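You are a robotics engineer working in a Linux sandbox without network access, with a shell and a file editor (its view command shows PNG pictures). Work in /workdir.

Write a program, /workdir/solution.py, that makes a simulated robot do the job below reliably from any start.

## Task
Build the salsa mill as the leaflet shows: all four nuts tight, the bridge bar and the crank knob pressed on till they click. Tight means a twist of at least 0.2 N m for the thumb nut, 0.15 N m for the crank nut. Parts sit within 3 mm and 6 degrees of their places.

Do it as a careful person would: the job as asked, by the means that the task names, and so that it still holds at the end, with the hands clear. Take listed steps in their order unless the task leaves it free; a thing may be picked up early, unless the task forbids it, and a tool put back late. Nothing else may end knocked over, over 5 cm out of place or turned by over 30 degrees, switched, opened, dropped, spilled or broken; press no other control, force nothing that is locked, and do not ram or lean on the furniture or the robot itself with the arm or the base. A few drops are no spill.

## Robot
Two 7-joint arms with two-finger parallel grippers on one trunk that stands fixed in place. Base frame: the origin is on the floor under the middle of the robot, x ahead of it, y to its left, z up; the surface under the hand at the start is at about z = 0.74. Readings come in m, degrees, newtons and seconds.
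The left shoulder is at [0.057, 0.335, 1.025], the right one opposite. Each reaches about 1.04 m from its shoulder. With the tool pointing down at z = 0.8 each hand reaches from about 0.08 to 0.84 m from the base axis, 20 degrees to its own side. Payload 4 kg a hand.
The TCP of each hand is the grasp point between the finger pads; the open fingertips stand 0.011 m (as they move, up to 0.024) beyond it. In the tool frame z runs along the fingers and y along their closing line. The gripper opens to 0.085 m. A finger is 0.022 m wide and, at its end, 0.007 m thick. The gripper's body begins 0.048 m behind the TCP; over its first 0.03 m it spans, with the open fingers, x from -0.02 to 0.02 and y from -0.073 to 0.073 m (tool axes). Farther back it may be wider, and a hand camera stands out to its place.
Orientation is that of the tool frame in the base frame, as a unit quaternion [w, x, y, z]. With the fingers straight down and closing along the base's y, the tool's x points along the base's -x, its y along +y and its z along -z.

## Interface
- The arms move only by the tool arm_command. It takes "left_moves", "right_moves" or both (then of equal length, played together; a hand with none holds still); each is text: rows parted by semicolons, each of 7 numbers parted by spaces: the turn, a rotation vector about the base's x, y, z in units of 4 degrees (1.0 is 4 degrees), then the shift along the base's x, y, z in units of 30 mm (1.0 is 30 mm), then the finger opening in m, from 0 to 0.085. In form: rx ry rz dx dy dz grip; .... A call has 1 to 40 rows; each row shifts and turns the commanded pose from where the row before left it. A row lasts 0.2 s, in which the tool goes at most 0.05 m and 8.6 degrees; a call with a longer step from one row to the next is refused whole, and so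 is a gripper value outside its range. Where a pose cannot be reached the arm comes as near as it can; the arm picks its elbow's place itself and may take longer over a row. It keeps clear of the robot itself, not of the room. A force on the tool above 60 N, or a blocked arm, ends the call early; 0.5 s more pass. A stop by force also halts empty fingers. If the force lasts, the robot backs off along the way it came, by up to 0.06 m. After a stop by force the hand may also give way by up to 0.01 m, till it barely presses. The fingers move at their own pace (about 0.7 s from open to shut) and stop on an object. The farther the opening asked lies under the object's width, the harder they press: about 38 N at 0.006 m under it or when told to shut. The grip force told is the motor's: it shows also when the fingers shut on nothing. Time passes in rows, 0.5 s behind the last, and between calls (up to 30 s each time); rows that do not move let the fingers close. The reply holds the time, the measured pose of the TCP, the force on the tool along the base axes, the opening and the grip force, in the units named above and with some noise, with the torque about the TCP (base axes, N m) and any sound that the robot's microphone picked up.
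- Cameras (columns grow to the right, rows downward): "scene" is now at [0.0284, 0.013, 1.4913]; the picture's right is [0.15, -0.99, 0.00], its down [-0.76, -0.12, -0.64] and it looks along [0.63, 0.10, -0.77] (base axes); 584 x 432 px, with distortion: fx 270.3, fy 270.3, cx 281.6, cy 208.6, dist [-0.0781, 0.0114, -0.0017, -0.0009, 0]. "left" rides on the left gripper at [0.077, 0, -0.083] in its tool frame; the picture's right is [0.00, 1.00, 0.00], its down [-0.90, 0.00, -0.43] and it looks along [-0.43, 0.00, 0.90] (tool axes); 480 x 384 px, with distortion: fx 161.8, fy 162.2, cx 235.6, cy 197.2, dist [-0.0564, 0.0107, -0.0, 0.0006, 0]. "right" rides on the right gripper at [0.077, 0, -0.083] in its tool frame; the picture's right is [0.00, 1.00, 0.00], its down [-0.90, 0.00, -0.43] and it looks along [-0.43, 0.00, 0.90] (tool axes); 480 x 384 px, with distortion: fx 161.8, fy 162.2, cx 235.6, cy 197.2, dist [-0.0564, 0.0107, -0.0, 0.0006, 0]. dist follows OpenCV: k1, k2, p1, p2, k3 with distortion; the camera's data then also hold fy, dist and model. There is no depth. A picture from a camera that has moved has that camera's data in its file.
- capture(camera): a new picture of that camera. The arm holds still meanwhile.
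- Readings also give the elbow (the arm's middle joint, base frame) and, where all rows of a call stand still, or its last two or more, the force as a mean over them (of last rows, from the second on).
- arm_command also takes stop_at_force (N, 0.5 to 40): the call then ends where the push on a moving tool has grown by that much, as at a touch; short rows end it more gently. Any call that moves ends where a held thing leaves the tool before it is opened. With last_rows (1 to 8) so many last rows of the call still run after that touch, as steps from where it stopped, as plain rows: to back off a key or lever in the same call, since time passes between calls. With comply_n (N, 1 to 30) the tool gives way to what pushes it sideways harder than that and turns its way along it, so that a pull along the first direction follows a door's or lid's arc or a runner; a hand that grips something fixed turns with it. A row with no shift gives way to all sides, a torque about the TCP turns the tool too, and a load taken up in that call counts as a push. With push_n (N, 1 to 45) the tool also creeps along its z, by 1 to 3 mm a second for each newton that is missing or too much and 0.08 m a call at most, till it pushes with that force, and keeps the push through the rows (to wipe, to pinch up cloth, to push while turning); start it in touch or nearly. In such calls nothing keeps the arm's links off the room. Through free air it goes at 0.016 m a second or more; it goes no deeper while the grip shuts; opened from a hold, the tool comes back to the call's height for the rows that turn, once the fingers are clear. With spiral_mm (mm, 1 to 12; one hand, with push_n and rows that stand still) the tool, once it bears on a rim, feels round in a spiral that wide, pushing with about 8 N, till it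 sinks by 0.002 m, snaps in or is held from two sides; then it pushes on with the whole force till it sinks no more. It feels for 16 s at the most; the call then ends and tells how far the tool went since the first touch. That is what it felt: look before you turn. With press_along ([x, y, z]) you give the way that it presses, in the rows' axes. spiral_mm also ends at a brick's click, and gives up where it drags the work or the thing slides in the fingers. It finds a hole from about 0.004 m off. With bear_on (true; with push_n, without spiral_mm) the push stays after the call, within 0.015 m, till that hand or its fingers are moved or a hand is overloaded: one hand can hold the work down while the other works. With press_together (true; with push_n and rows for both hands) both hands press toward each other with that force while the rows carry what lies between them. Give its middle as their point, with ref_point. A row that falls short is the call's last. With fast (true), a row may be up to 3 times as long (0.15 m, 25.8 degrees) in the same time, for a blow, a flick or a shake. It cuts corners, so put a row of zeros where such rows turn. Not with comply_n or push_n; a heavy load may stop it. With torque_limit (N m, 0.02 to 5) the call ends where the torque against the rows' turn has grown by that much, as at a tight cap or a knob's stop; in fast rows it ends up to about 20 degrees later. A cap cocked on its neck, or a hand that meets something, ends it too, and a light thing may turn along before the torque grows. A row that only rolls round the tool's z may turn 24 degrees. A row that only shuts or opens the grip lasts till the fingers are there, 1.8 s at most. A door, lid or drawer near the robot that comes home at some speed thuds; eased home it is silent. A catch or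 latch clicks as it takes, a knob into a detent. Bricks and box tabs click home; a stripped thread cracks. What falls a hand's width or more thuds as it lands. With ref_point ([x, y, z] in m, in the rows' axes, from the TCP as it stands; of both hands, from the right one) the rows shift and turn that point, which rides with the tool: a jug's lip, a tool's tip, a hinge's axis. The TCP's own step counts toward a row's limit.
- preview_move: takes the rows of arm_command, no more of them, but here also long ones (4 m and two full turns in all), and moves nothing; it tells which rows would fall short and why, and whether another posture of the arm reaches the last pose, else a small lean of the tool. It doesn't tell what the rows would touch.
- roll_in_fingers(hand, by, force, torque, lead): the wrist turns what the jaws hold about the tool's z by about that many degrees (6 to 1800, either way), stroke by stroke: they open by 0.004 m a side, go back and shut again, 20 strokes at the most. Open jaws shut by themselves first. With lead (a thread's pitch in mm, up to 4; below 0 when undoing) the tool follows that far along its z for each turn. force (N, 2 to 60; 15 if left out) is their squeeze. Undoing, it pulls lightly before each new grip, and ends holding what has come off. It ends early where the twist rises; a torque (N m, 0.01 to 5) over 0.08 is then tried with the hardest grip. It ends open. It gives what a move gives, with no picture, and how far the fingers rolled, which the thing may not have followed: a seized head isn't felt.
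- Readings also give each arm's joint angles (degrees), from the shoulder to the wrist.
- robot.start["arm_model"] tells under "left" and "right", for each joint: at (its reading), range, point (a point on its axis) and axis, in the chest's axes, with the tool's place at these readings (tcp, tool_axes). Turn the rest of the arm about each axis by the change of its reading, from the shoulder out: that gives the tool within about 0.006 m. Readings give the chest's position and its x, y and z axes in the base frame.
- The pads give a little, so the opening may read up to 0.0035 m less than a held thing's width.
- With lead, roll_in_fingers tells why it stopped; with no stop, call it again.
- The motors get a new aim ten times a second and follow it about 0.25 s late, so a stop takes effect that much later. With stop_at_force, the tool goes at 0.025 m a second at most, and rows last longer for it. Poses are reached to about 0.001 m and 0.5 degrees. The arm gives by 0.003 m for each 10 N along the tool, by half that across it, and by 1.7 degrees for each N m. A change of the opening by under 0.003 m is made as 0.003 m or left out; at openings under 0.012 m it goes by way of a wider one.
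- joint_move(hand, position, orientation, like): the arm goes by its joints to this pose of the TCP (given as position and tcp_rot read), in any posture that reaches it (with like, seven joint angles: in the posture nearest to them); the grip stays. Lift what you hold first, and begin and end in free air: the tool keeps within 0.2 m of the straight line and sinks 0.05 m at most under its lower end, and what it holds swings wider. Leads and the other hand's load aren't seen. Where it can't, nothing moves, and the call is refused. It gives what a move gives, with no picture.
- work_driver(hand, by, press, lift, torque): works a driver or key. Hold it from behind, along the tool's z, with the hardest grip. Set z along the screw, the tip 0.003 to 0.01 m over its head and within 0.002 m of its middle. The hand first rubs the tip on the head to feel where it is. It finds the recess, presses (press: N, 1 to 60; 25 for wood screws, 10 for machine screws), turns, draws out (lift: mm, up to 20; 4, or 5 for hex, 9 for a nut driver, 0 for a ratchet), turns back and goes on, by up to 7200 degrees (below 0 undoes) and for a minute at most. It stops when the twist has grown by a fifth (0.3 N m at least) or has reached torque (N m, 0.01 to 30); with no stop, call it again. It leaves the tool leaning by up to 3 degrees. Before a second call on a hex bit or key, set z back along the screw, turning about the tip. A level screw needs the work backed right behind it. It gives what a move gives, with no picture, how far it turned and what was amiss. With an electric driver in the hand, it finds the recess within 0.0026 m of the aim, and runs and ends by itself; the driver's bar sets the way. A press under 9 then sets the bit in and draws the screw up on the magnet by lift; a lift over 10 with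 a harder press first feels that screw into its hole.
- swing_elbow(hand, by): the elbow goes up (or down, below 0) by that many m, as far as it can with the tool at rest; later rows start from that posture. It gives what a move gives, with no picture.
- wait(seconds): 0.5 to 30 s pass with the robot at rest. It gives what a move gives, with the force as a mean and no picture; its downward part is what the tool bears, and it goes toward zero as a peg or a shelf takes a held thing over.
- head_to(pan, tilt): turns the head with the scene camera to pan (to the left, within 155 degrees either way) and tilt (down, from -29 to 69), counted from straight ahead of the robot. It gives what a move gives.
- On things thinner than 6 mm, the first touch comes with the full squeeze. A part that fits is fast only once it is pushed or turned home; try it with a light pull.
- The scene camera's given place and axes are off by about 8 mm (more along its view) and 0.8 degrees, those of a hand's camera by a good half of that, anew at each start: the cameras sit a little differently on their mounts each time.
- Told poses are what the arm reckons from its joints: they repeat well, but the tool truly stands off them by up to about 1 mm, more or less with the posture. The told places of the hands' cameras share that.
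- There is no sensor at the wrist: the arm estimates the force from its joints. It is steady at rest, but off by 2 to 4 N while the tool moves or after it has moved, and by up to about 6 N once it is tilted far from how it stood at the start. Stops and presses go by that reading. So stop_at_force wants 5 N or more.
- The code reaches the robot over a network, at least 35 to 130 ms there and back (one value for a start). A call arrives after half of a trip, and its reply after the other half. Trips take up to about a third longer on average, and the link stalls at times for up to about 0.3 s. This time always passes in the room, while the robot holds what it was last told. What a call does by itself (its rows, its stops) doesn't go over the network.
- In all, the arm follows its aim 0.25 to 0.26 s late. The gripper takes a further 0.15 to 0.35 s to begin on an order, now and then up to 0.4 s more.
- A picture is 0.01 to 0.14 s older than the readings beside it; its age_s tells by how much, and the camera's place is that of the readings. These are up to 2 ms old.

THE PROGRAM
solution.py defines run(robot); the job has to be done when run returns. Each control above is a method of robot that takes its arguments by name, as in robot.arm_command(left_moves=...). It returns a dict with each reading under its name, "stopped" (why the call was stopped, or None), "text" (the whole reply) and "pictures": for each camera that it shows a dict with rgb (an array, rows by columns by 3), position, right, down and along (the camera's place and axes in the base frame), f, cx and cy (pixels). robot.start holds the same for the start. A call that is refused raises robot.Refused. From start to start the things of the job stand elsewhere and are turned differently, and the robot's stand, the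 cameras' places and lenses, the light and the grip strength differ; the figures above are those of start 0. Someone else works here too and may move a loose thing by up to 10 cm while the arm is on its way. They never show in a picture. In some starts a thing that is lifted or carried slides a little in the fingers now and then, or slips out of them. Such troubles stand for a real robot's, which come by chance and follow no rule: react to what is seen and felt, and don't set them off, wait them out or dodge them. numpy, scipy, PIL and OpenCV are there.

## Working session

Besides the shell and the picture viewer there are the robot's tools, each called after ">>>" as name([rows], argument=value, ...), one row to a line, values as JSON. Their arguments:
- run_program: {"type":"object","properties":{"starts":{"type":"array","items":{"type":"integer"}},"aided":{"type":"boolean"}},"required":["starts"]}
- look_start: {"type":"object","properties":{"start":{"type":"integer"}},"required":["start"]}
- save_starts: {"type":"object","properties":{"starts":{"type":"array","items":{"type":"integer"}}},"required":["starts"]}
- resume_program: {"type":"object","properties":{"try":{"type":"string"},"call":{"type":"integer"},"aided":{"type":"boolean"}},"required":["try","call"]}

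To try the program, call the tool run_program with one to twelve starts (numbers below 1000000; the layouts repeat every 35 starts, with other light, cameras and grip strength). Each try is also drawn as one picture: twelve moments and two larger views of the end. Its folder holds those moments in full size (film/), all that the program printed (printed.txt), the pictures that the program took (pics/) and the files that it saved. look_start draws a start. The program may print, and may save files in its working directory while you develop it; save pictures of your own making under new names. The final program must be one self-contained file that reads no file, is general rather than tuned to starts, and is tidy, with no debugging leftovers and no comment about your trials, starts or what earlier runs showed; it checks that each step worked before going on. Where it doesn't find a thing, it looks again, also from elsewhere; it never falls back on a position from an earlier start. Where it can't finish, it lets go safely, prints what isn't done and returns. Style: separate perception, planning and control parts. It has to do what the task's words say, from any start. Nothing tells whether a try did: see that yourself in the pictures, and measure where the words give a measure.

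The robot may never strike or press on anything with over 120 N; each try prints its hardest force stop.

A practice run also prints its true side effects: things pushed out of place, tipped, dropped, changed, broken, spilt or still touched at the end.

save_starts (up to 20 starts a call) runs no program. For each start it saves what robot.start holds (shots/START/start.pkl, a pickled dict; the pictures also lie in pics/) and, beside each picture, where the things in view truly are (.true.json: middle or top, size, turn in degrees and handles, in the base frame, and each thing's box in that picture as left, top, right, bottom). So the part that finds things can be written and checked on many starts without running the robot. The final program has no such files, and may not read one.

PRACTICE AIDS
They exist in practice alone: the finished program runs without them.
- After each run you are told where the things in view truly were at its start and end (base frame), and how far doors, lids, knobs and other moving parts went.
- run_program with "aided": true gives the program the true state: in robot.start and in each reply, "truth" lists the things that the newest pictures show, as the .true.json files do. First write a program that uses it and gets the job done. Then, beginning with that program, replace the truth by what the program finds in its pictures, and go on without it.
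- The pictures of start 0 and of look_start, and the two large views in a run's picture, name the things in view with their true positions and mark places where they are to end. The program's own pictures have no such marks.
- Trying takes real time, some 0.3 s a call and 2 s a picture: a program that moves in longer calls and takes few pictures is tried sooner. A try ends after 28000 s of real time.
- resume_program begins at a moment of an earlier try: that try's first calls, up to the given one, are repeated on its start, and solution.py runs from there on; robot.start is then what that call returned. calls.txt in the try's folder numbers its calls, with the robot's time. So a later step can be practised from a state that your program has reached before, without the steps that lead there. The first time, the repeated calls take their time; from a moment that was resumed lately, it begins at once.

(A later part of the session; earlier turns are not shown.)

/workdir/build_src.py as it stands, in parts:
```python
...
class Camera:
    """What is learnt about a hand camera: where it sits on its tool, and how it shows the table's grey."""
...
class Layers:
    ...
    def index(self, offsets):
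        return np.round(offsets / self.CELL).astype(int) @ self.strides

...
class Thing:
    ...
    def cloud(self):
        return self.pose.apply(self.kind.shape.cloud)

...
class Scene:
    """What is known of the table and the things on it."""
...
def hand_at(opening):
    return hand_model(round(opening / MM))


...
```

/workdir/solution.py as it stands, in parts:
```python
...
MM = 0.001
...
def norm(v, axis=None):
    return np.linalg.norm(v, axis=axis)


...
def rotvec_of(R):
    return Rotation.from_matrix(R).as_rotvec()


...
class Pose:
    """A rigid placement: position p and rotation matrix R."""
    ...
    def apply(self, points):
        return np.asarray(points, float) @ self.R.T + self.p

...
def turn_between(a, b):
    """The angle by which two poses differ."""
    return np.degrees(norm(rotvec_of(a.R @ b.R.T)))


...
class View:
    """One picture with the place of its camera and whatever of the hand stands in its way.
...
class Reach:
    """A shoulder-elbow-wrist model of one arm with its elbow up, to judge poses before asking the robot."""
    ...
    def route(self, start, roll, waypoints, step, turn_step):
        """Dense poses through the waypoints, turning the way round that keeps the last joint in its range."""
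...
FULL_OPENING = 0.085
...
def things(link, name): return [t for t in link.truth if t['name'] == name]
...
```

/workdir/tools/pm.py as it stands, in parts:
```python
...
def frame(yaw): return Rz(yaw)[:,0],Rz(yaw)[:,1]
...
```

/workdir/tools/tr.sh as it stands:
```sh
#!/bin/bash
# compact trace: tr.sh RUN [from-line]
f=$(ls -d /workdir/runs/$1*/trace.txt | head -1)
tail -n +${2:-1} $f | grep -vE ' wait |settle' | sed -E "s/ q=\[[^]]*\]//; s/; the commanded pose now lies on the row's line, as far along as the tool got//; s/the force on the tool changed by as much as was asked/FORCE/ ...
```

```bash
cd /workdir; grep -n "def run" runs/013_start9/solution.py; sed -n '/^def run/,$p' runs/013_start9/solution.py | cut -c1-260; tools/tr.sh 013_start9 85 230 | head -120
```

```text
825:def run(robot):
def run(robot):
    link, L, R, B, get = resume(robot); link.truth = robot.start['truth']
    B = tpose(things(link, 'mill base')[0])
    if B.p[0] > 0.7:
        park(R)
        rod = B.apply(np.r_[RODS[0], 0]*MM); L.asked = 0.03
        t = Pose([*rod[:2], 0.875], tool_rotation(160, lean_toward(heading(-20), 35)))
        travel(L, t); L.grip(0.0)
        for k in range(4): L.move(L.aim.shifted(np.array([-0.04, -0.003, 0])), step=0.005)
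        L.grip(0.03); L.move(L.aim.raised(0.08)); L.look()
        return
    travel(L, Pose([0.36, 0.42, 1.05], tool_rotation(30)), 1.03); park(L)
    H = tp(get('hopper')[0]); travel(R, Pose([*H.p[:2], .88], tool_rotation(81))); v1 = R.look(); travel(R, Pose([*H.p[:2], .88], tool_rotation(200)), 0.88); v2 = R.look()
    H, sc = refine(SHAPES['hopper'], H, [v1, v2], looseness(.004, .002, .2, 3)); note(link, 'H', sc, H.p, H.yaw); H = H.raised(-.108)
    def now(name):
        link.call('capture', camera='scene'); t = things(link, name); return (t or get(name))[0]
    P = upright(tp(now('sieve disc')).p, 0)
    hold = pick(R, 'sieve', P, top(0, 0, 6, 200, 0.0154), 0.04, 0.005)
    put(R, 'sieve', hold, upright(H.apply([0, 0, .112])), 0.06, 0.03); R.look(); tru(link, 'sieve disc')
    P = tp(now('paddle rotor'))
    hold = pick(R, 'rotor', P, top(0, 0, 36, 270, 0.0124), 0.04, 0.002)
    put(R, 'rotor', hold, H@upright([0, 0, .115], 0), 0.06, 0.03); R.look(); tru(link, 'paddle rotor')
    P = upright(tp(now('coil spring')).p, 0)
    hold = pick(R, 'spring', P, top(0, 0, 6, 200, 0.0196), 0.04, 0.012)
    put(R, 'spring', hold, upright(H.apply([0, 0, .145])), 0.057, 0.03); R.look(); tru(link, 'coil spring')
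    P = tp(now('bridge bar'))
    hold = pick(R, 'bar', P, top(0, 0, -5, 0, 0.026), 0.045, 0.0)
    put(R, 'bar', hold, H@upright([0, 0, .168], 0), 0.034, 0.04, force=15); R.look(); tru(link, 'bridge bar')
    R.asked = 0
    for x in (30, -30):
        t = H@top(x, 0, 176, 90, 0.0)
        travel(R, t.raised(0.006), 0.9); R.move(R.aim.raised(-0.02), step=0.003, stop_at_force=35); note(link, 'press', (R.pose.p-t.p)*1e3); R.move(R.aim.raised(0.04)); R.look(); tru(link, 'bridge bar')
    P = tp(now('crank arm'), (-0.032, 0))
    hold = pick(R, 'crank', P, top(14, 0, -3, 180, 0.022), 0.04, 0.0)
    put(R, 'crank', hold, H@upright([0, 0, .181], 0), 0.021, 0.036, force=12); R.look(); tru(link, 'crank arm')
    P = upright(tp(now('crank nut')).p, 0)
    hold = pick(R, 'crank nut', P, top(0, 0, 5, 200, 0.027), 0.045, 0.012)
    put(R, 'crank nut', hold, upright(H.apply([0, 0, .189])), 0.013, None, force=10); R.look(); tru(link, 'crank nut')
    R.grip(0.04); R.move(R.aim.raised(0.03)); R.look(); tru(link, 'crank nut'); tru(link, 'crank arm')
    out = H.R[:, 0]; pinp = H.apply([.064, 0, .203]); L.asked = 0.035
    Rh = tool_rotation(azimuth(out)+180, lean_toward(-out, 55)); t = Pose(pinp-Rh[:, 2]*0.012, Rh)
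    note(link, 'hold', L.reach.posture(t))
    travel(L, t.shifted(-0.05*t.axis), 1.0); L.move(t, step=0.01); L.grip(0.0); L.look()
    R.move(R.aim.raised(-0.033), step=0.01)
    for k in range(5):
        r = link.call('roll_in_fingers', hand='right', by=720, lead=1.25, torque=0.25); R.aim = R.pose; R.asked = R.opening; R.look(); tru(link, 'crank nut'); tru(link, 'crank arm')
        if r['stopped']: break
    R.move(R.aim.raised(0.06)); L.grip(0.035); L.move(t.shifted(-0.06*t.axis), step=0.02); park(L)
    c = np.array([0.664, -0.39, 0.7385]); R.asked = 0.05; vs = []
    for y in (130, 220): travel(R, Pose([*c[:2], .83], tool_rotation(y)), 0.95 if y == 130 else .83); vs.append(R.look())
    fits = []
    for az in range(0, 360, 30):
        Rk = turn(UP, az)@turn(Y_AXIS, 83.6); P = Pose(c+UP*.0128-Rk[:, 2]*.022, Rk)
        Q, sc = refine(SHAPES['knob'], P, vs, looseness(.004, .001, 1, 20), blurs=(4, 3, 2, 1, .6)); fits.append((sc, az, Q))
    sc, az, P = max(fits); note(link, 'knob', sc, az, P.p, P.axis)
    opts = []
    for flip in (0, 180):
        Rg = turn(Y_AXIS, -42)@tool_rotation(flip); G = Pose(np.array([0, 0, .016])+Rg[:, 2]*(0.003-tip_depth(.025)), Rg)
        for yaw in range(0, 360, 20):
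            goal = H@upright([.064, 0, .189], yaw); opts.append((R.reach.strain(P@G)+R.reach.strain((goal@G).raised(.04))+abs(R.reach.posture(goal@G)[4]-R.reach.posture(P@G)[4])/300, flip, yaw, G, goal))
    s, flip, yaw, G, goal = min(opts); note(link, 'plan', s, flip, yaw)
    hold = pick(R, 'knob', P, G, 0.05, 0.012)
    put(R, 'knob', hold, goal, 0.024, 0.045, force=12); R.look(); tru(link, 'crank knob')
    R.asked = 0; t = H@top(64, 0, 233, 90, 0.0)
    travel(R, t.raised(0.008), 0.95); R.move(R.aim.raised(-0.026), step=0.003, stop_at_force=35); note(link, 'press', (R.pose.p-t.p)*1e3); R.move(R.aim.raised(0.04)); R.look(); tru(link, 'crank knob'); tru(link, 'hopper')
== #73 coil spring [([0.564, -0.162, 0.8], -125.0, 0)]
#75 t=109 r p=[ 0.3514 -0.1321  0.8222] F=[-1.2, 0.7, 0.5] T=[-0.02, 0.04, -0.1] w=0.0449 gf=0.1 
== #77 bar seen 0.8221952626234061 [ 0.2 -0.3  0.4] -0.01248327687164874
#78 t=112 r p=[ 0.3513 -0.1325  0.7825] F=[0.3, 1.0, 0.1] T=[-0.2, 0.09, 0.08] w=0.0449 gf=0.0 
#79 t=112 r p=[ 0.3507 -0.1304  0.783 ] F=[0.2, 0.5, -0.5] T=[-0.03, 0.07, 0.11] w=0.0449 gf=0.1 
#80 t=114 r p=[ 0.3506 -0.1306  0.7829] F=[0.3, 0.2, -0.4] T=[0.0, 0.07, 0.09] w=0.026 gf=33.2 
#82 t=116 r p=[ 0.3508 -0.1305  0.8286] F=[0.1, -0.4, -0.6] T=[0.13, 0.06, 0.04] w=0.026 gf=32.9 
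== #84 bar inhand 0.76 [ 0.3 -0.3 20. ] [ 0.3  0.1 19.7] [-0.  -0.3  0.2]
#85 t=122 r p=[ 0.5649 -0.1655  0.8821] F=[-0.9, 1.0, -1.6] T=[-0.06, -0.18, -0.07] w=0.026 gf=32.6 
== #87 bar inhand 0.83 [ 0.3  0.1 19.7] [ 0.5  0.2 19.3] [-0.7  0.  -0.1]
#88 t=124 r p=[ 0.5644 -0.1653  0.8691] F=[-0.4, 1.1, -1.7] T=[0.07, -0.07, 0.0] w=0.026 gf=32.5 
#89 t=125 r p=[ 0.5631 -0.1635  0.8691] F=[0.0, 1.1, -1.7] T=[-0.07, -0.06, 0.09] w=0.026 gf=33.1 
#90 t=128 r {'stop_at_force': 15} p=[ 0.5631 -0.1635  0.8323] F=[-1.1, 0.4, 3.5] T=[-0.24, 0.11, 0.05] w=0.026 gf=32.2 
== #90 bar seated? [0.4 0.1 0.7]
#91 t=129 r p=[ 0.563  -0.1635  0.8324] F=[-0.2, -0.2, -0.7] T=[-0.01, 0.01, -0.01] w=0.04 gf=0.1 
#92 t=131 r p=[ 0.5627 -0.1638  0.8796] F=[-1.4, -0.1, -0.9] T=[0.1, -0.03, -0.08] w=0.04 gf=0.1 
== #94 bridge bar [([0.564, -0.163, 0.817], 172.0, 0)]
#95 t=135 r p=[ 0.5354 -0.1606  0.8511] F=[0.4, 0.1, 0.4] T=[0.01, 0.02, -0.01] w=0.0 gf=26.2 
#96 t=137 r {'stop_at_force': 35} p=[ 0.5355 -0.1614  0.844 ] F=[-6.3, -1.6, 22.1] T=[-0.26, 0.25, 0.04] w=0.0 gf=22.8 ['heard: snap']
== #96 press [ 1.7076 -2.198  -0.3633]
#97 t=138 r p=[ 0.5356 -0.1611  0.8712] F=[-1.0, 0.3, -1.0] T=[-0.1, -0.05, 0.03] w=0.0 gf=26.3 
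== #99 bridge bar [([0.563, -0.163, 0.816], 172.0, 0)]
#100 t=141 r p=[ 0.5951 -0.1701  0.8509] F=[-1.3, 0.8, -0.3] T=[-0.18, -0.2, -0.05] w=0.0 gf=26.4 
#101 t=143 r {'stop_at_force': 35} p=[ 0.5945 -0.1701  0.8436] F=[-7.9, -1.6, 20.7] T=[-0.21, 0.04, 0.14] w=0.0 gf=23.2 
== #101 press [ 1.3879 -1.8887 -0.6958]
#102 t=144 r p=[ 0.5952 -0.1703  0.8709] F=[-0.7, 0.2, -0.5] T=[0.1, -0.01, 0.0] w=0.0 gf=26.8 
== #104 bridge bar [([0.563, -0.163, 0.816], 172.0, 0)]
#106 t=152 r p=[ 0.3512 -0.2693  0.824 ] F=[-0.5, -0.1, -0.4] T=[0.1, -0.06, 0.1] w=0.04 gf=0.2 
== #108 crank seen 0.8432666342439219 [0.  1.7 0.4] 0.10508863792900058
#109 t=154 r p=[ 0.351  -0.268   0.7841] F=[-0.3, 0.5, 0.1] T=[0.03, 0.1, 0.16] w=0.04 gf=0.0 
#110 t=155 r p=[ 0.3502 -0.2636  0.7844] F=[0.0, 0.4, 0.7] T=[-0.01, 0.09, 0.11] w=0.04 gf=0.1 
#111 t=156 r p=[ 0.3502 -0.2637  0.7844] F=[0.0, 0.4, 0.6] T=[-0.01, 0.08, 0.1] w=0.04 gf=0.1 
#112 t=157 r p=[ 0.3504 -0.2648  0.7844] F=[-0.1, 0.8, 0.6] T=[-0.03, 0.03, 0.19] w=0.04 gf=0.1 
#113 t=158 r p=[ 0.3502 -0.2648  0.7844] F=[0.1, 0.5, 1.8] T=[0.0, 0.33, 0.17] w=0.0361 gf=32.2 
#115 t=161 r p=[ 0.3496 -0.2647  0.8295] F=[0.4, 0.3, -0.3] T=[0.08, 0.06, 0.01] w=0.022 gf=32.9 
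== #117 crank inhand 0.64 [-14.5   0.2  21.5] [-14.3   0.   28.1] [ 2.1 -2.4 -0.2]
#118 t=170 r p=[ 0.5529 -0.1674  0.99  ] F=[-1.2, 0.0, -0.3] T=[-0.01, -0.13, -0.04] w=0.022 gf=32.8 
#119 t=171 r p=[ 0.5528 -0.1668  0.8901] F=[0.5, 0.0, 0.3] T=[0.05, 0.07, 0.06] w=0.022 gf=32.7 
== #121 crank inhand 0.71 [-14.3   0.   28.1] [-14.1  -0.2  28.2] [0.2 0.4 0.2]
#122 t=174 r p=[ 0.5534 -0.1665  0.8789] F=[-0.3, 0.3, -0.3] T=[0.13, -0.06, 0.05] w=0.022 gf=32.6 
#123 t=174 r p=[ 0.5498 -0.163   0.8785] F=[0.4, -0.3, -0.3] T=[0.13, 0.12, -0.01] w=0.022 gf=33.0 
#124 t=176 r p=[ 0.5506 -0.1627  0.8781] F=[-0.1, -0.4, -0.4] T=[0.15, -0.03, -0.08] w=0.022 gf=32.9 
#125 t=177 r {'stop_at_force': 12} p=[ 0.5513 -0.1627  0.8615] F=[-0.1, 1.3, -0.4] T=[-0.07, 0.11, 0.06] w=0.022 gf=33.0 ["stopped in row 6: FORCE"]
== #125 crank seated? [ 0.8 -0.   7.4]
#126 t=179 r p=[ 0.5508 -0.1627  0.862 ] F=[-0.1, 1.2, -0.3] T=[-0.05, 0.09, 0.02] w=0.0361 gf=0.0 
#127 t=180 r p=[ 0.5506 -0.1628  0.913 ] F=[-0.9, 0.3, -0.3] T=[0.15, 0.08, 0.08] w=0.0361 gf=0.0 
== #129 crank arm [([0.531, -0.159, 0.839], 172.0, 4)]
#131 t=187 r p=[ 0.3992 -0.0746  0.82  ] F=[0.2, -0.9, 0.0] T=[0.22, 0.09, 0.0] w=0.0449 gf=0.0 
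== #133 crank nut seen 0.6548034152164396 [-0.3  0.1  0.1] 7.692103404694815e-05
#134 t=190 r p=[ 0.3989 -0.0744  0.7796] F=[-0.3, 1.3, 0.0] T=[-0.16, -0.01, -0.06] w=0.0449 gf=0.1 
#135 t=190 r p=[ 0.4009 -0.0755  0.7797] F=[-0.4, 1.0, -0.5] T=[0.0, -0.08, -0.02] w=0.0449 gf=0.0 
#136 t=192 r p=[ 0.4007 -0.0743  0.7801] F=[-0.5, 1.0, -0.6] T=[0.06, -0.09, 0.05] w=0.0449 gf=0.1 
#137 t=192 r p=[ 0.4006 -0.0754  0.7796] F=[0.0, 0.9, -0.2] T=[0.05, -0.01, 0.08] w=0.0449 gf=0.0 
#138 t=194 r p=[ 0.4007 -0.0754  0.7798] F=[0.1, 0.8, 0.1] T=[0.04, 0.01, 0.1] w=0.0275 gf=32.9 
#140 t=196 r p=[ 0.4008 -0.0753  0.825 ] F=[0.0, -0.3, -1.6] T=[0.05, 0.03, 0.05] w=0.0275 gf=33.2 
== #142 crank nut inhand 0.55 [ 0.1 -0.6 29.2] [-0.1 -0.  28.8] [ 0.2 -1.4 -0. ]
#143 t=200 r p=[ 0.5615 -0.1632  0.8908] F=[-0.5, 0.0, -0.5] T=[0.0, -0.03, -0.02] w=0.0275 gf=33.2 
== #145 crank nut inhand 0.57 [-0.1 -0.  28.8] [ 0.2 -0.3 28.6] [1.8 1.9 0.1]
#146 t=202 r p=[ 0.5617 -0.1627  0.8785] F=[0.1, 0.0, -1.2] T=[0.02, 0.07, 0.07] w=0.0275 gf=33.6 
#147 t=204 r p=[ 0.5632 -0.1634  0.8783] F=[0.2, 0.0, -1.2] T=[0.01, 0.14, 0.01] w=0.0275 gf=33.8 
#148 t=205 r {'stop_at_force': 10} p=[ 0.5636 -0.1626  0.8689] F=[0.0, 0.8, 0.9] T=[0.11, -0.04, 0.06] w=0.0275 gf=32.6 ["stopped in row 4: FORCE"]
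== #148 crank nut seated? [0.5 0.3 7. ]
== #150 crank nut [([0.563, -0.163, 0.849], -90.0, 2)]
#151 t=207 r p=[ 0.5634 -0.1629  0.8688] F=[0.2, 0.8, -0.3] T=[-0.06, 0.08, 0.05] w=0.0405 gf=0.1 
#152 t=208 r p=[ 0.5634 -0.1631  0.8984] F=[0.2, -0.2, -1.4] T=[0.11, 0.29, 0.1] w=0.0405 gf=0.0 
== #154 crank nut [([0.564, -0.163, 0.849], -90.0, 1)]
== #154 crank arm [([0.531, -0.16, 0.839], 172.0, 4)]
== #154 hold ((0.48223662227831976), array([0.1799, 0.0379, 1.3002]), (94.17261505025192), (45.28411998778551), (39.37853354001983))
#155 t=219 l p=[ 0.45   -0.1454  0.8836] F=[-0.5, -1.0, 0.7] T=[0.68, -0.06, 0.2] w=0.0356 gf=0.1 
#156 t=220 l p=[ 0.4909 -0.1509  0.8555] F=[0.8, -1.5, 1.4] T=[0.16, 0.13, 0.16] w=0.0356 gf=0.0 
#157 t=222 l p=[ 0.4902 -0.1512  0.8551] F=[0.8, -1.8, 1.3] T=[0.25, 0.19, 0.2] w=0.0077 gf=33.2 
#160 t=224 r p=[ 0.5623 -0.1632  0.8659] F=[-1.1, -0.3, 0.5] T=[0.11, -0.09, 0.03] w=0.0405 gf=0.0 
#161 t=274 r roll {'hand': 'right', 'by': 720, 'lead': 1.25, 'torque': 0.25} p=[ 0.5632 -0.1625  0.8671] F=[-0.2, 0.2, -0.9] T=[0.04, 0.14, -0.07] w=0.0411 gf=0.1 ['fingers rolled: 720.0', 'strokes: 5']
== #163 crank nut [([0.564, -0.164, 0.847], -82.0, 0)]
== #163 crank arm [([0.531, -0.158, 0.839], 170.0, 4)]
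#164 t=334 r roll {'hand': 'right', 'by': 720, 'lead': 1.25, 'torque': 0.25} p=[ 0.5631 -0.1623  0.8677] F=[-1.2, 0.6, -0.3] T=[-0.09, 0.01, -0.15] w=0.0416 gf=0.0 ['fingers rolled: 720.0', 'strokes: 5']
== #166 crank nut [([0.563, -0.164, 0.845], -78.0, 1)]
== #166 crank arm [([0.531, -0.158, 0.839], 170.0, 4)]
#167 t=396 r roll {'hand': 'right', 'by': 720, 'lead': 1.25, 'torque': 0.25} p=[ 0.5618 -0.1629  0.8678] F=[-0.4, -0.4, -1.5] T=[0.11, 0.12, 0.07] w=0.0416 gf=0.0 ['fingers rolled: 720.0', 'strokes: 5']
== #169 crank nut [([0.562, -0.164, 0.844], -78.0, 2)]
== #169 crank arm [([0.531, -0.158, 0.841], 170.0, 2)]
#170 t=418 r roll {'hand': 'right', 'by': 720, 'lead': 1.25, 'torque': 0.25} p=[ 0.5623 -0.1646  0.8681] F=[0.0, 1.2, 0.5] T=[-0.18, 0.15, -0.06] w=0.0411 gf=0.1 ['fingers rolled: 12.0', 'strokes: 2', 'stopped: the twist at the wr
== #172 crank nut [([0.562, -0.164, 0.844], -101.0, 2)]
== #172 crank arm [([0.531, -0.158, 0.84], 169.0, 2)]
#173 t=421 r p=[ 0.5624 -0.1646  0.9279] F=[-0.8, -0.2, -1.6] T=[0.15, -0.05, -0.15] w=0.0411 gf=0.1 
#174 t=422 l p=[ 0.491  -0.151   0.8571] F=[0.0, -1.3, -0.2] T=[0.47, -0.01, 0.01] w=0.0352 gf=0.1 
#175 t=424 l p=[ 0.4415 -0.1431  0.8893] F=[0.3, -2.2, 0.8] T=[0.43, -0.06, 0.09] w=0.0352 gf=0.0 
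#176 t=431 l p=[0.3615 0.4225 1.0519] F=[0.3, -2.2, -0.2] T=[0.42, -0.15, -0.08] w=0.0352 gf=0.1 
#177 t=434 r p=[ 0.6645 -0.3901  0.8301] F=[-0.2, 0.7, 0.3] T=[-0.09, 0.13, -0.06] w=0.0504 gf=0.1 
#180 t=438 r p=[ 0.6637 -0.3899  0.8303] F=[-0.9, -0.2, -1.5] T=[0.06, -0.06, 0.01] w=0.0504 gf=0.0 
== #182 knob 0.701365435027088 90 [ 0.6553 -0.4105  0.7507] [0.415  0.9036 0.1061]
== #182 plan 0.6101507109107354 0 280
#183 t=446 r p=[ 0.6688 -0.3824  0.8076] F=[2.2, -0.4, -0.2] T=[0.14, 0.28, -0.26] w=0.0504 gf=0.1 
== #185 knob seen 0.6903680398879287 [0.2 0.1 0.2] 0.07648624118782266
#186 t=449 r p=[ 0.6684 -0.3825  0.7676] F=[2.1, -0.7, 1.1] T=[0.22, 0.33, -0.32] w=0.0504 gf=0.1 
#187 t=450 r p=[ 0.668  -0.3839  0.7682] F=[2.2, -0.5, 1.1] T=[0.29, 0.34, -0.24] w=0.0504 gf=0.1 
#188 t=451 r p=[ 0.668  -0.3824  0.7682] F=[2.3, -0.7, 0.9] T=[0.31, 0.3, -0.33] w=0.0504 gf=0.0 
#189 t=452 r p=[ 0.6679 -0.3837  0.7681] F=[1.8, -0.6, 0.7] T=[0.29, 0.2, -0.31] w=0.0504 gf=0.2 
#190 t=453 r p=[ 0.668  -0.3837  0.7682] F=[1.8, -0.6, 0.8] T=[0.25, 0.21, -0.28] w=0.0275 gf=32.8 
#192 t=455 r p=[ 0.6675 -0.3836  0.8127] F=[0.0, -1.2, 0.1] T=[0.24, 0.12, -0.14] w=0.0275 gf=32.5 
== #194 knob inhand 0.6 [10.5  0.  32.7] [ 9.5  0.1 33.5] [-0.1 -2.7  0. ]
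#195 t=461 r p=[ 0.501  -0.1683  0.9035] F=[-1.2, 0.2, 0.4] T=[-0.24, 0.06, -0.07] w=0.0275 gf=32.5 
== #197 knob inhand 0.76 [ 9.5  0.1 33.5] [ 8.1 -0.  36. ] [ 0.  -2.7 -0. ]
#198 t=463 r p=[ 0.5012 -0.1689  0.8935] F=[-1.3, 0.9, -0.4] T=[-0.12, 0.0, 0.04] w=0.0275 gf=33.0 
#199 t=464 r p=[ 0.5003 -0.1687  0.8935] F=[-1.2, 1.0, -0.7] T=[-0.12, 0.03, -0.02] w=0.0275 gf=32.7 
#200 t=465 r p=[ 0.5014 -0.1698  0.8937] F=[-1.0, 1.3, -1.1] T=[-0.22, 0.05, 0.0] w=0.0275 gf=32.8 
#201 t=466 r p=[ 0.5    -0.1687  0.8936] F=[-0.9, 1.5, -0.9] T=[-0.25, 0.09, 0.1] w=0.0275 gf=33.2 
#202 t=468 r {'stop_at_force': 12} p=[ 0.5003 -0.1684  0.8676] F=[-3.3, -0.1, 9.1] T=[-0.25, -0.01, -0.16] w=0.0275 gf=32.6 
== #202 knob seated? [-0.4  0.8  0.6]
#203 t=469 r p=[ 0.5002 -0.1686  0.8677] F=[-1.9, 0.7, 0.7] T=[-0.28, -0.03, -0.14] w=0.0451 gf=0.1 
#204 t=471 r p=[ 0.4999 -0.169   0.9133] F=[-0.4, 0.3, -0.3] T=[-0.11, 0.18, -0.04] w=0.0451 gf=0.0 
== #206 crank knob []
#207 t=478 r p=[ 0.5008 -0.1548  0.9085] F=[-0.8, 0.1, 0.0] T=[-0.05, 0.03, -0.11] w=0.0 gf=20.1 
#208 t=480 r {'stop_at_force': 35} p=[ 0.5005 -0.1536  0.9011] F=[-8.6, -2.7, 31.8] T=[-0.07, 0.4, 0.05] w=0.0 gf=22.9 ['heard: snap']
== #208 press [ 0.2795  0.6433 -0.3014]
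#209 t=481 r p=[ 0.5002 -0.1542  0.923 ] F=[0.2, -0.5, -1.2] T=[0.02, 0.13, -0.03] w=0.0 gf=19.8 
== #211 crank knob []
== #211 hopper [([0.564, -0.164, 0.789], 171.0, 0)]
```

```bash
cd /workdir; cat > src/p_arm.py <<'EOF'


# ======================================================================================
# Control: one arm
# ======================================================================================

class Setback(Exception):
    """A step did not go as planned; the job may look again and retry."""


class Dropped(Setback):
    """A thing has slipped out of the fingers."""

    def __init__(self, thing):
        super().__init__(f"the {thing.kind.name} slipped out of the fingers")
        self.thing = thing


class Link:
    """The connection to the robot; keeps its latest readings and counts the clicks that it has heard."""

    def __init__(self, robot):
        self.robot, self.readings, self.clicks = robot, robot.start, 0

    def call(self, name, **arguments):
        try:
            reply = getattr(self.robot, name)(**arguments)
        except self.robot.Refused as refusal:
            raise Setback(f"{name} was refused: {refusal}") from refusal
        if "left_position" in reply:
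            self.readings = reply
        self.clicks += any(sound in str(reply.get("heard")) for sound in ("snap", "click"))
        return reply


class Arm:
    """One arm with its gripper and camera. Each move starts from the measured pose, and so makes up for the last."""

    MOST_ROWS = 40

    def __init__(self, link, name):
        self.link, self.name, self.side = link, name, 1 if name == "left" else -1
        start = link.robot.start
        self.reach = Reach(start["arm_model"][name], Pose(start["chest position"], np.array(start["chest axes"]).T))
        self.camera, self.load = Camera(), None
        self.asked = min(self.opening, FULL_OPENING)

    def reading(self, key):
        return self.link.readings[f"{self.name}_{key}"]

    @property
    def pose(self):
        w, x, y, z = self.reading("tcp_rot")
        return Pose(self.reading("position"), Rotation.from_quat([x, y, z, w]).as_matrix())

    @property
    def opening(self):
        return self.reading("gripper_width")

    @property
    def force(self):
        return np.array(self.reading("wrist_force"))

    @property
    def roll(self):
        return self.reading("joint angles")[6] * self.reach.roll_sense

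    def is_at(self, pose, distance=4 * MM, angle=3):
        return norm(self.pose.p - pose.p) < distance and turn_between(self.pose, pose) < angle

    def body(self, opening):
        """Points on the hand, as it is and at another opening, and on its load, in the tool's frame."""
        parts = [hand_at(width).skin[::3] for width in (self.opening, self.opening if self.load else opening)]
        return np.vstack(parts + ([self.load.hold.apply(self.load.thing.kind.shape.cloud[::3])] if self.load else []))

    def rows(self, poses):
        rows = []
        for before, after in zip(poses, poses[1:]):
            numbers = [*np.degrees(rotvec_of(after.R @ before.R.T)) / 4, *(after.p - before.p) / 0.03, self.asked]
            rows.append(" ".join(f"{number:.5f}" for number in numbers))
        return {f"{self.name}_moves": "; ".join(rows)}

    def play(self, poses, **options):
        """Runs through dense poses; tells whether they ran to their end."""
        poses = [self.pose, *poses]
        for first in range(0, len(poses) - 1, self.MOST_ROWS):
            reply = self.link.call("arm_command", **self.rows(poses[first:first + self.MOST_ROWS + 1]), **options)
            if self.load:
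                load = self.load
                load.thing.pose = self.pose @ load.hold
                if "left the tool" in reply["text"] or self.opening < MM:
                    self.load = None
                    raise Dropped(load.thing)
            if reply["stopped"] or "out of reach" in reply["text"]:
                return False
        return True

    def move(self, *waypoints, step=0.04, **options):
        poses = self.reach.route(self.pose, self.roll, waypoints, step, 7.5)
        return self.play(poses + poses[-1:], **options)

    def feel(self, *waypoints, force=12, step=5 * MM):
        """A slow move that ends at a touch; tells whether it ran to its end."""
        return self.move(*waypoints, step=step, stop_at_force=force)

    def can_follow(self, waypoints):
        poses = self.reach.route(self.pose, self.roll, waypoints, 0.15, 40)
        try:
            return "every row is in reach" in self.link.call("preview_move", **self.rows([self.pose, *poses]))["text"]
        except Setback:
            return True

    def grip(self, opening):
        if opening:
            self.load = None
        self.asked = float(np.clip(opening, 0, FULL_OPENING))
        self.play([self.pose])

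    def search_hole(self, radius):
        """Bears down lightly and feels round in a spiral till the load sinks."""
        self.play([self.pose] * 3, push_n=10, spiral_mm=radius / MM, press_along=[0, 0, -1])

    def twist(self, angle, pitch, torque):
        """Turns what lies between the jaws; returns by how much, and why it stopped if it did."""
        reply = self.link.call("roll_in_fingers", hand=self.name, by=angle, lead=np.copysign(pitch / MM, angle),
                               torque=torque)
        self.asked = float(np.clip(self.opening, 0, FULL_OPENING))
        return reply.get("fingers rolled", 0), reply["stopped"] or ""

    def look(self):
        self.link.call("wait", seconds=0.5)
        picture = self.link.call("capture", camera=self.name)["pictures"][self.name]
        return View(picture, self.camera, self.reading("position"), self.opening)
EOF
cat > tools/devx.py <<'EOF'


# ---- development only ----
import pickle, os, time
np.set_printoptions(precision=4, suppress=True, linewidth=170)
_call = Link.call
_N = [0, time.time()]
def _logged(self, name, **kw):
    r = _call(self, name, **kw)
    _N[0] += 1
    if r.get('truth'): self.truth = r['truth']
    with open('trace.txt', 'a') as f:
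        if name == 'preview_move':
            if 'every row is in reach' not in r['text']: print(f"#{_N[0]} preview", r['text'][:400].replace('\n', ' | '), file=f)
        elif name != 'capture':
            h = 'left' if 'left_moves' in kw or kw.get('hand') == 'left' else 'right' if 'right_moves' in kw or 'hand' in kw else getattr(self, 'h', 'left')
            self.h = h
            extra = [l for l in r['text'].split('\n') if not l.startswith(('left_', 'right_', 't:', 'chest', 'head', 'left joints allow', 'right joints allow'))]
            opts = ' '.join(f'{k[:4]}={v}' for k, v in kw.items() if not k.endswith('_moves') and k != 'hand')
            n = kw.get(h + '_moves', '').count(';') + 1
            print(f"#{_N[0]} t={r['t']:.0f} {h[0]} {name[:4]}{n} {opts} p={mm(r[h+'_position'], 1)} F={r[h+'_wrist_force']} Tz={r[h+'_torque'][2]} w={r[h+'_gripper_width']*1e3:.1f} q={[round(x) for x in r[h+'_joint angles']]}", extra or '', file=f)
        else:
            print(f"#{_N[0]} pic {kw['camera'][0]}", file=f)
    if name == 'capture':
        h = kw['camera']; os.makedirs('v', exist_ok=True); a = getattr(self, 'arms', {}).get(h)
        pickle.dump({'pic': r['pictures'][h], 'tcp': self.readings.get(h+'_position'), 'w': self.readings.get(h+'_gripper_width'), 'hand': h,
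                     'mount': a and (a.camera.mount.p, a.camera.mount.R), 'grey': a and a.camera.grey, 'truth': r.get('truth'),
                     'things': [(t.kind.name, t.pose.p, t.pose.R, t.host and _S[0].things.index(t.host)) for t in _S[0].things],
                     'bounds': (_S[0].low, _S[0].high),
                     'load': a and a.load and (_S[0].things.index(a.load.thing), a.load.hold.p, a.load.hold.R, a.load.pinched, a.load.width)}, open(f'v/{_N[0]:04d}.pkl', 'wb'))
    return r
Link.call = _logged
_init = Arm.__init__
def _init2(self, link, name, *a):
    _init(self, link, name, *a); link.arms = {**getattr(link, 'arms', {}), name: self}
Arm.__init__ = _init2
_S = []
_sinit = Scene.__init__
def _sinit2(self): _sinit(self); _S.append(self)
Scene.__init__ = _sinit2
def mm(v, d=0): return '(' + ' '.join(f'{x*1e3:.{d}f}' for x in np.ravel(v)) + ')'
def note(*a):
    with open('trace.txt', 'a') as f: print(f'== #{_N[0]} [{time.time()-_N[1]:.0f}/{time.process_time():.0f}]', *[str(x).replace('np.float64', '') for x in a], file=f)
EOF
cat > tools/mk.sh <<'EOF'
#!/bin/bash
# mk.sh          -> final build;   mk.sh dev [extras] -> with tracing
cd /workdir
if [ "$1" == dev ]; then shift; cat src/*.py tools/devx.py "$@" > solution.py; else cat src/*.py | grep -v '#DEV$' > solution.py; fi
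python3 -m py_compile solution.py && echo built
EOF
grep -h "heard" runs/013_start9/trace.txt | head -2 | cut -c1-200; grep -n "keys" runs/012*/trace.txt | head -2 | cut -c1-200; head -30 runs/013_start9/calls.txt | cut -c1-160
```

```text
#96 t=137 r arm_ {'stop_at_force': 35} p=[ 0.5355 -0.1614  0.844 ] F=[-6.3, -1.6, 22.1] T=[-0.26, 0.25, 0.04] w=0.0 gf=22.8 q=[8, 40, -18, 91, 15, 51, 50] ['heard: snap']
#208 t=480 r arm_ {'stop_at_force': 35} p=[ 0.5005 -0.1536  0.9011] F=[-8.6, -2.7, 31.8] T=[-0.07, 0.4, 0.05] w=0.0 gf=22.9 q=[13, 31, -13, 94, 8, 55, 53] ['heard: snap']
180:== #150 keys {'stopped': None, 't': 226.5, 'fingers rolled': 360.0, 'strokes': 3, 'pictures': {}}
185:== #153 keys {'stopped': None, 't': 259.9, 'fingers rolled': 360.0, 'strokes': 3, 'pictures': {}}
1 2.0 s arm_command
2 7.9 s arm_command
3 16.5 s arm_command
4 17.2 s arm_command
5 18.3 s wait
6 18.4 s capture
7 22.3 s arm_command
8 23.4 s wait
9 23.4 s capture
10 23.6 s capture
11 27.3 s arm_command
12 28.4 s wait
13 28.4 s capture
14 29.6 s arm_command
15 30.6 s arm_command
16 31.9 s arm_command
17 33.0 s wait
18 34.3 s arm_command
19 35.4 s wait
20 35.4 s capture
21 39.5 s arm_command
22 40.5 s wait
23 40.5 s capture
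24 41.5 s arm_command
25 42.5 s arm_command
26 45.9 s arm_command
27 47.6 s arm_command
28 49.0 s arm_command
29 50.1 s wait
30 50.1 s capture
```

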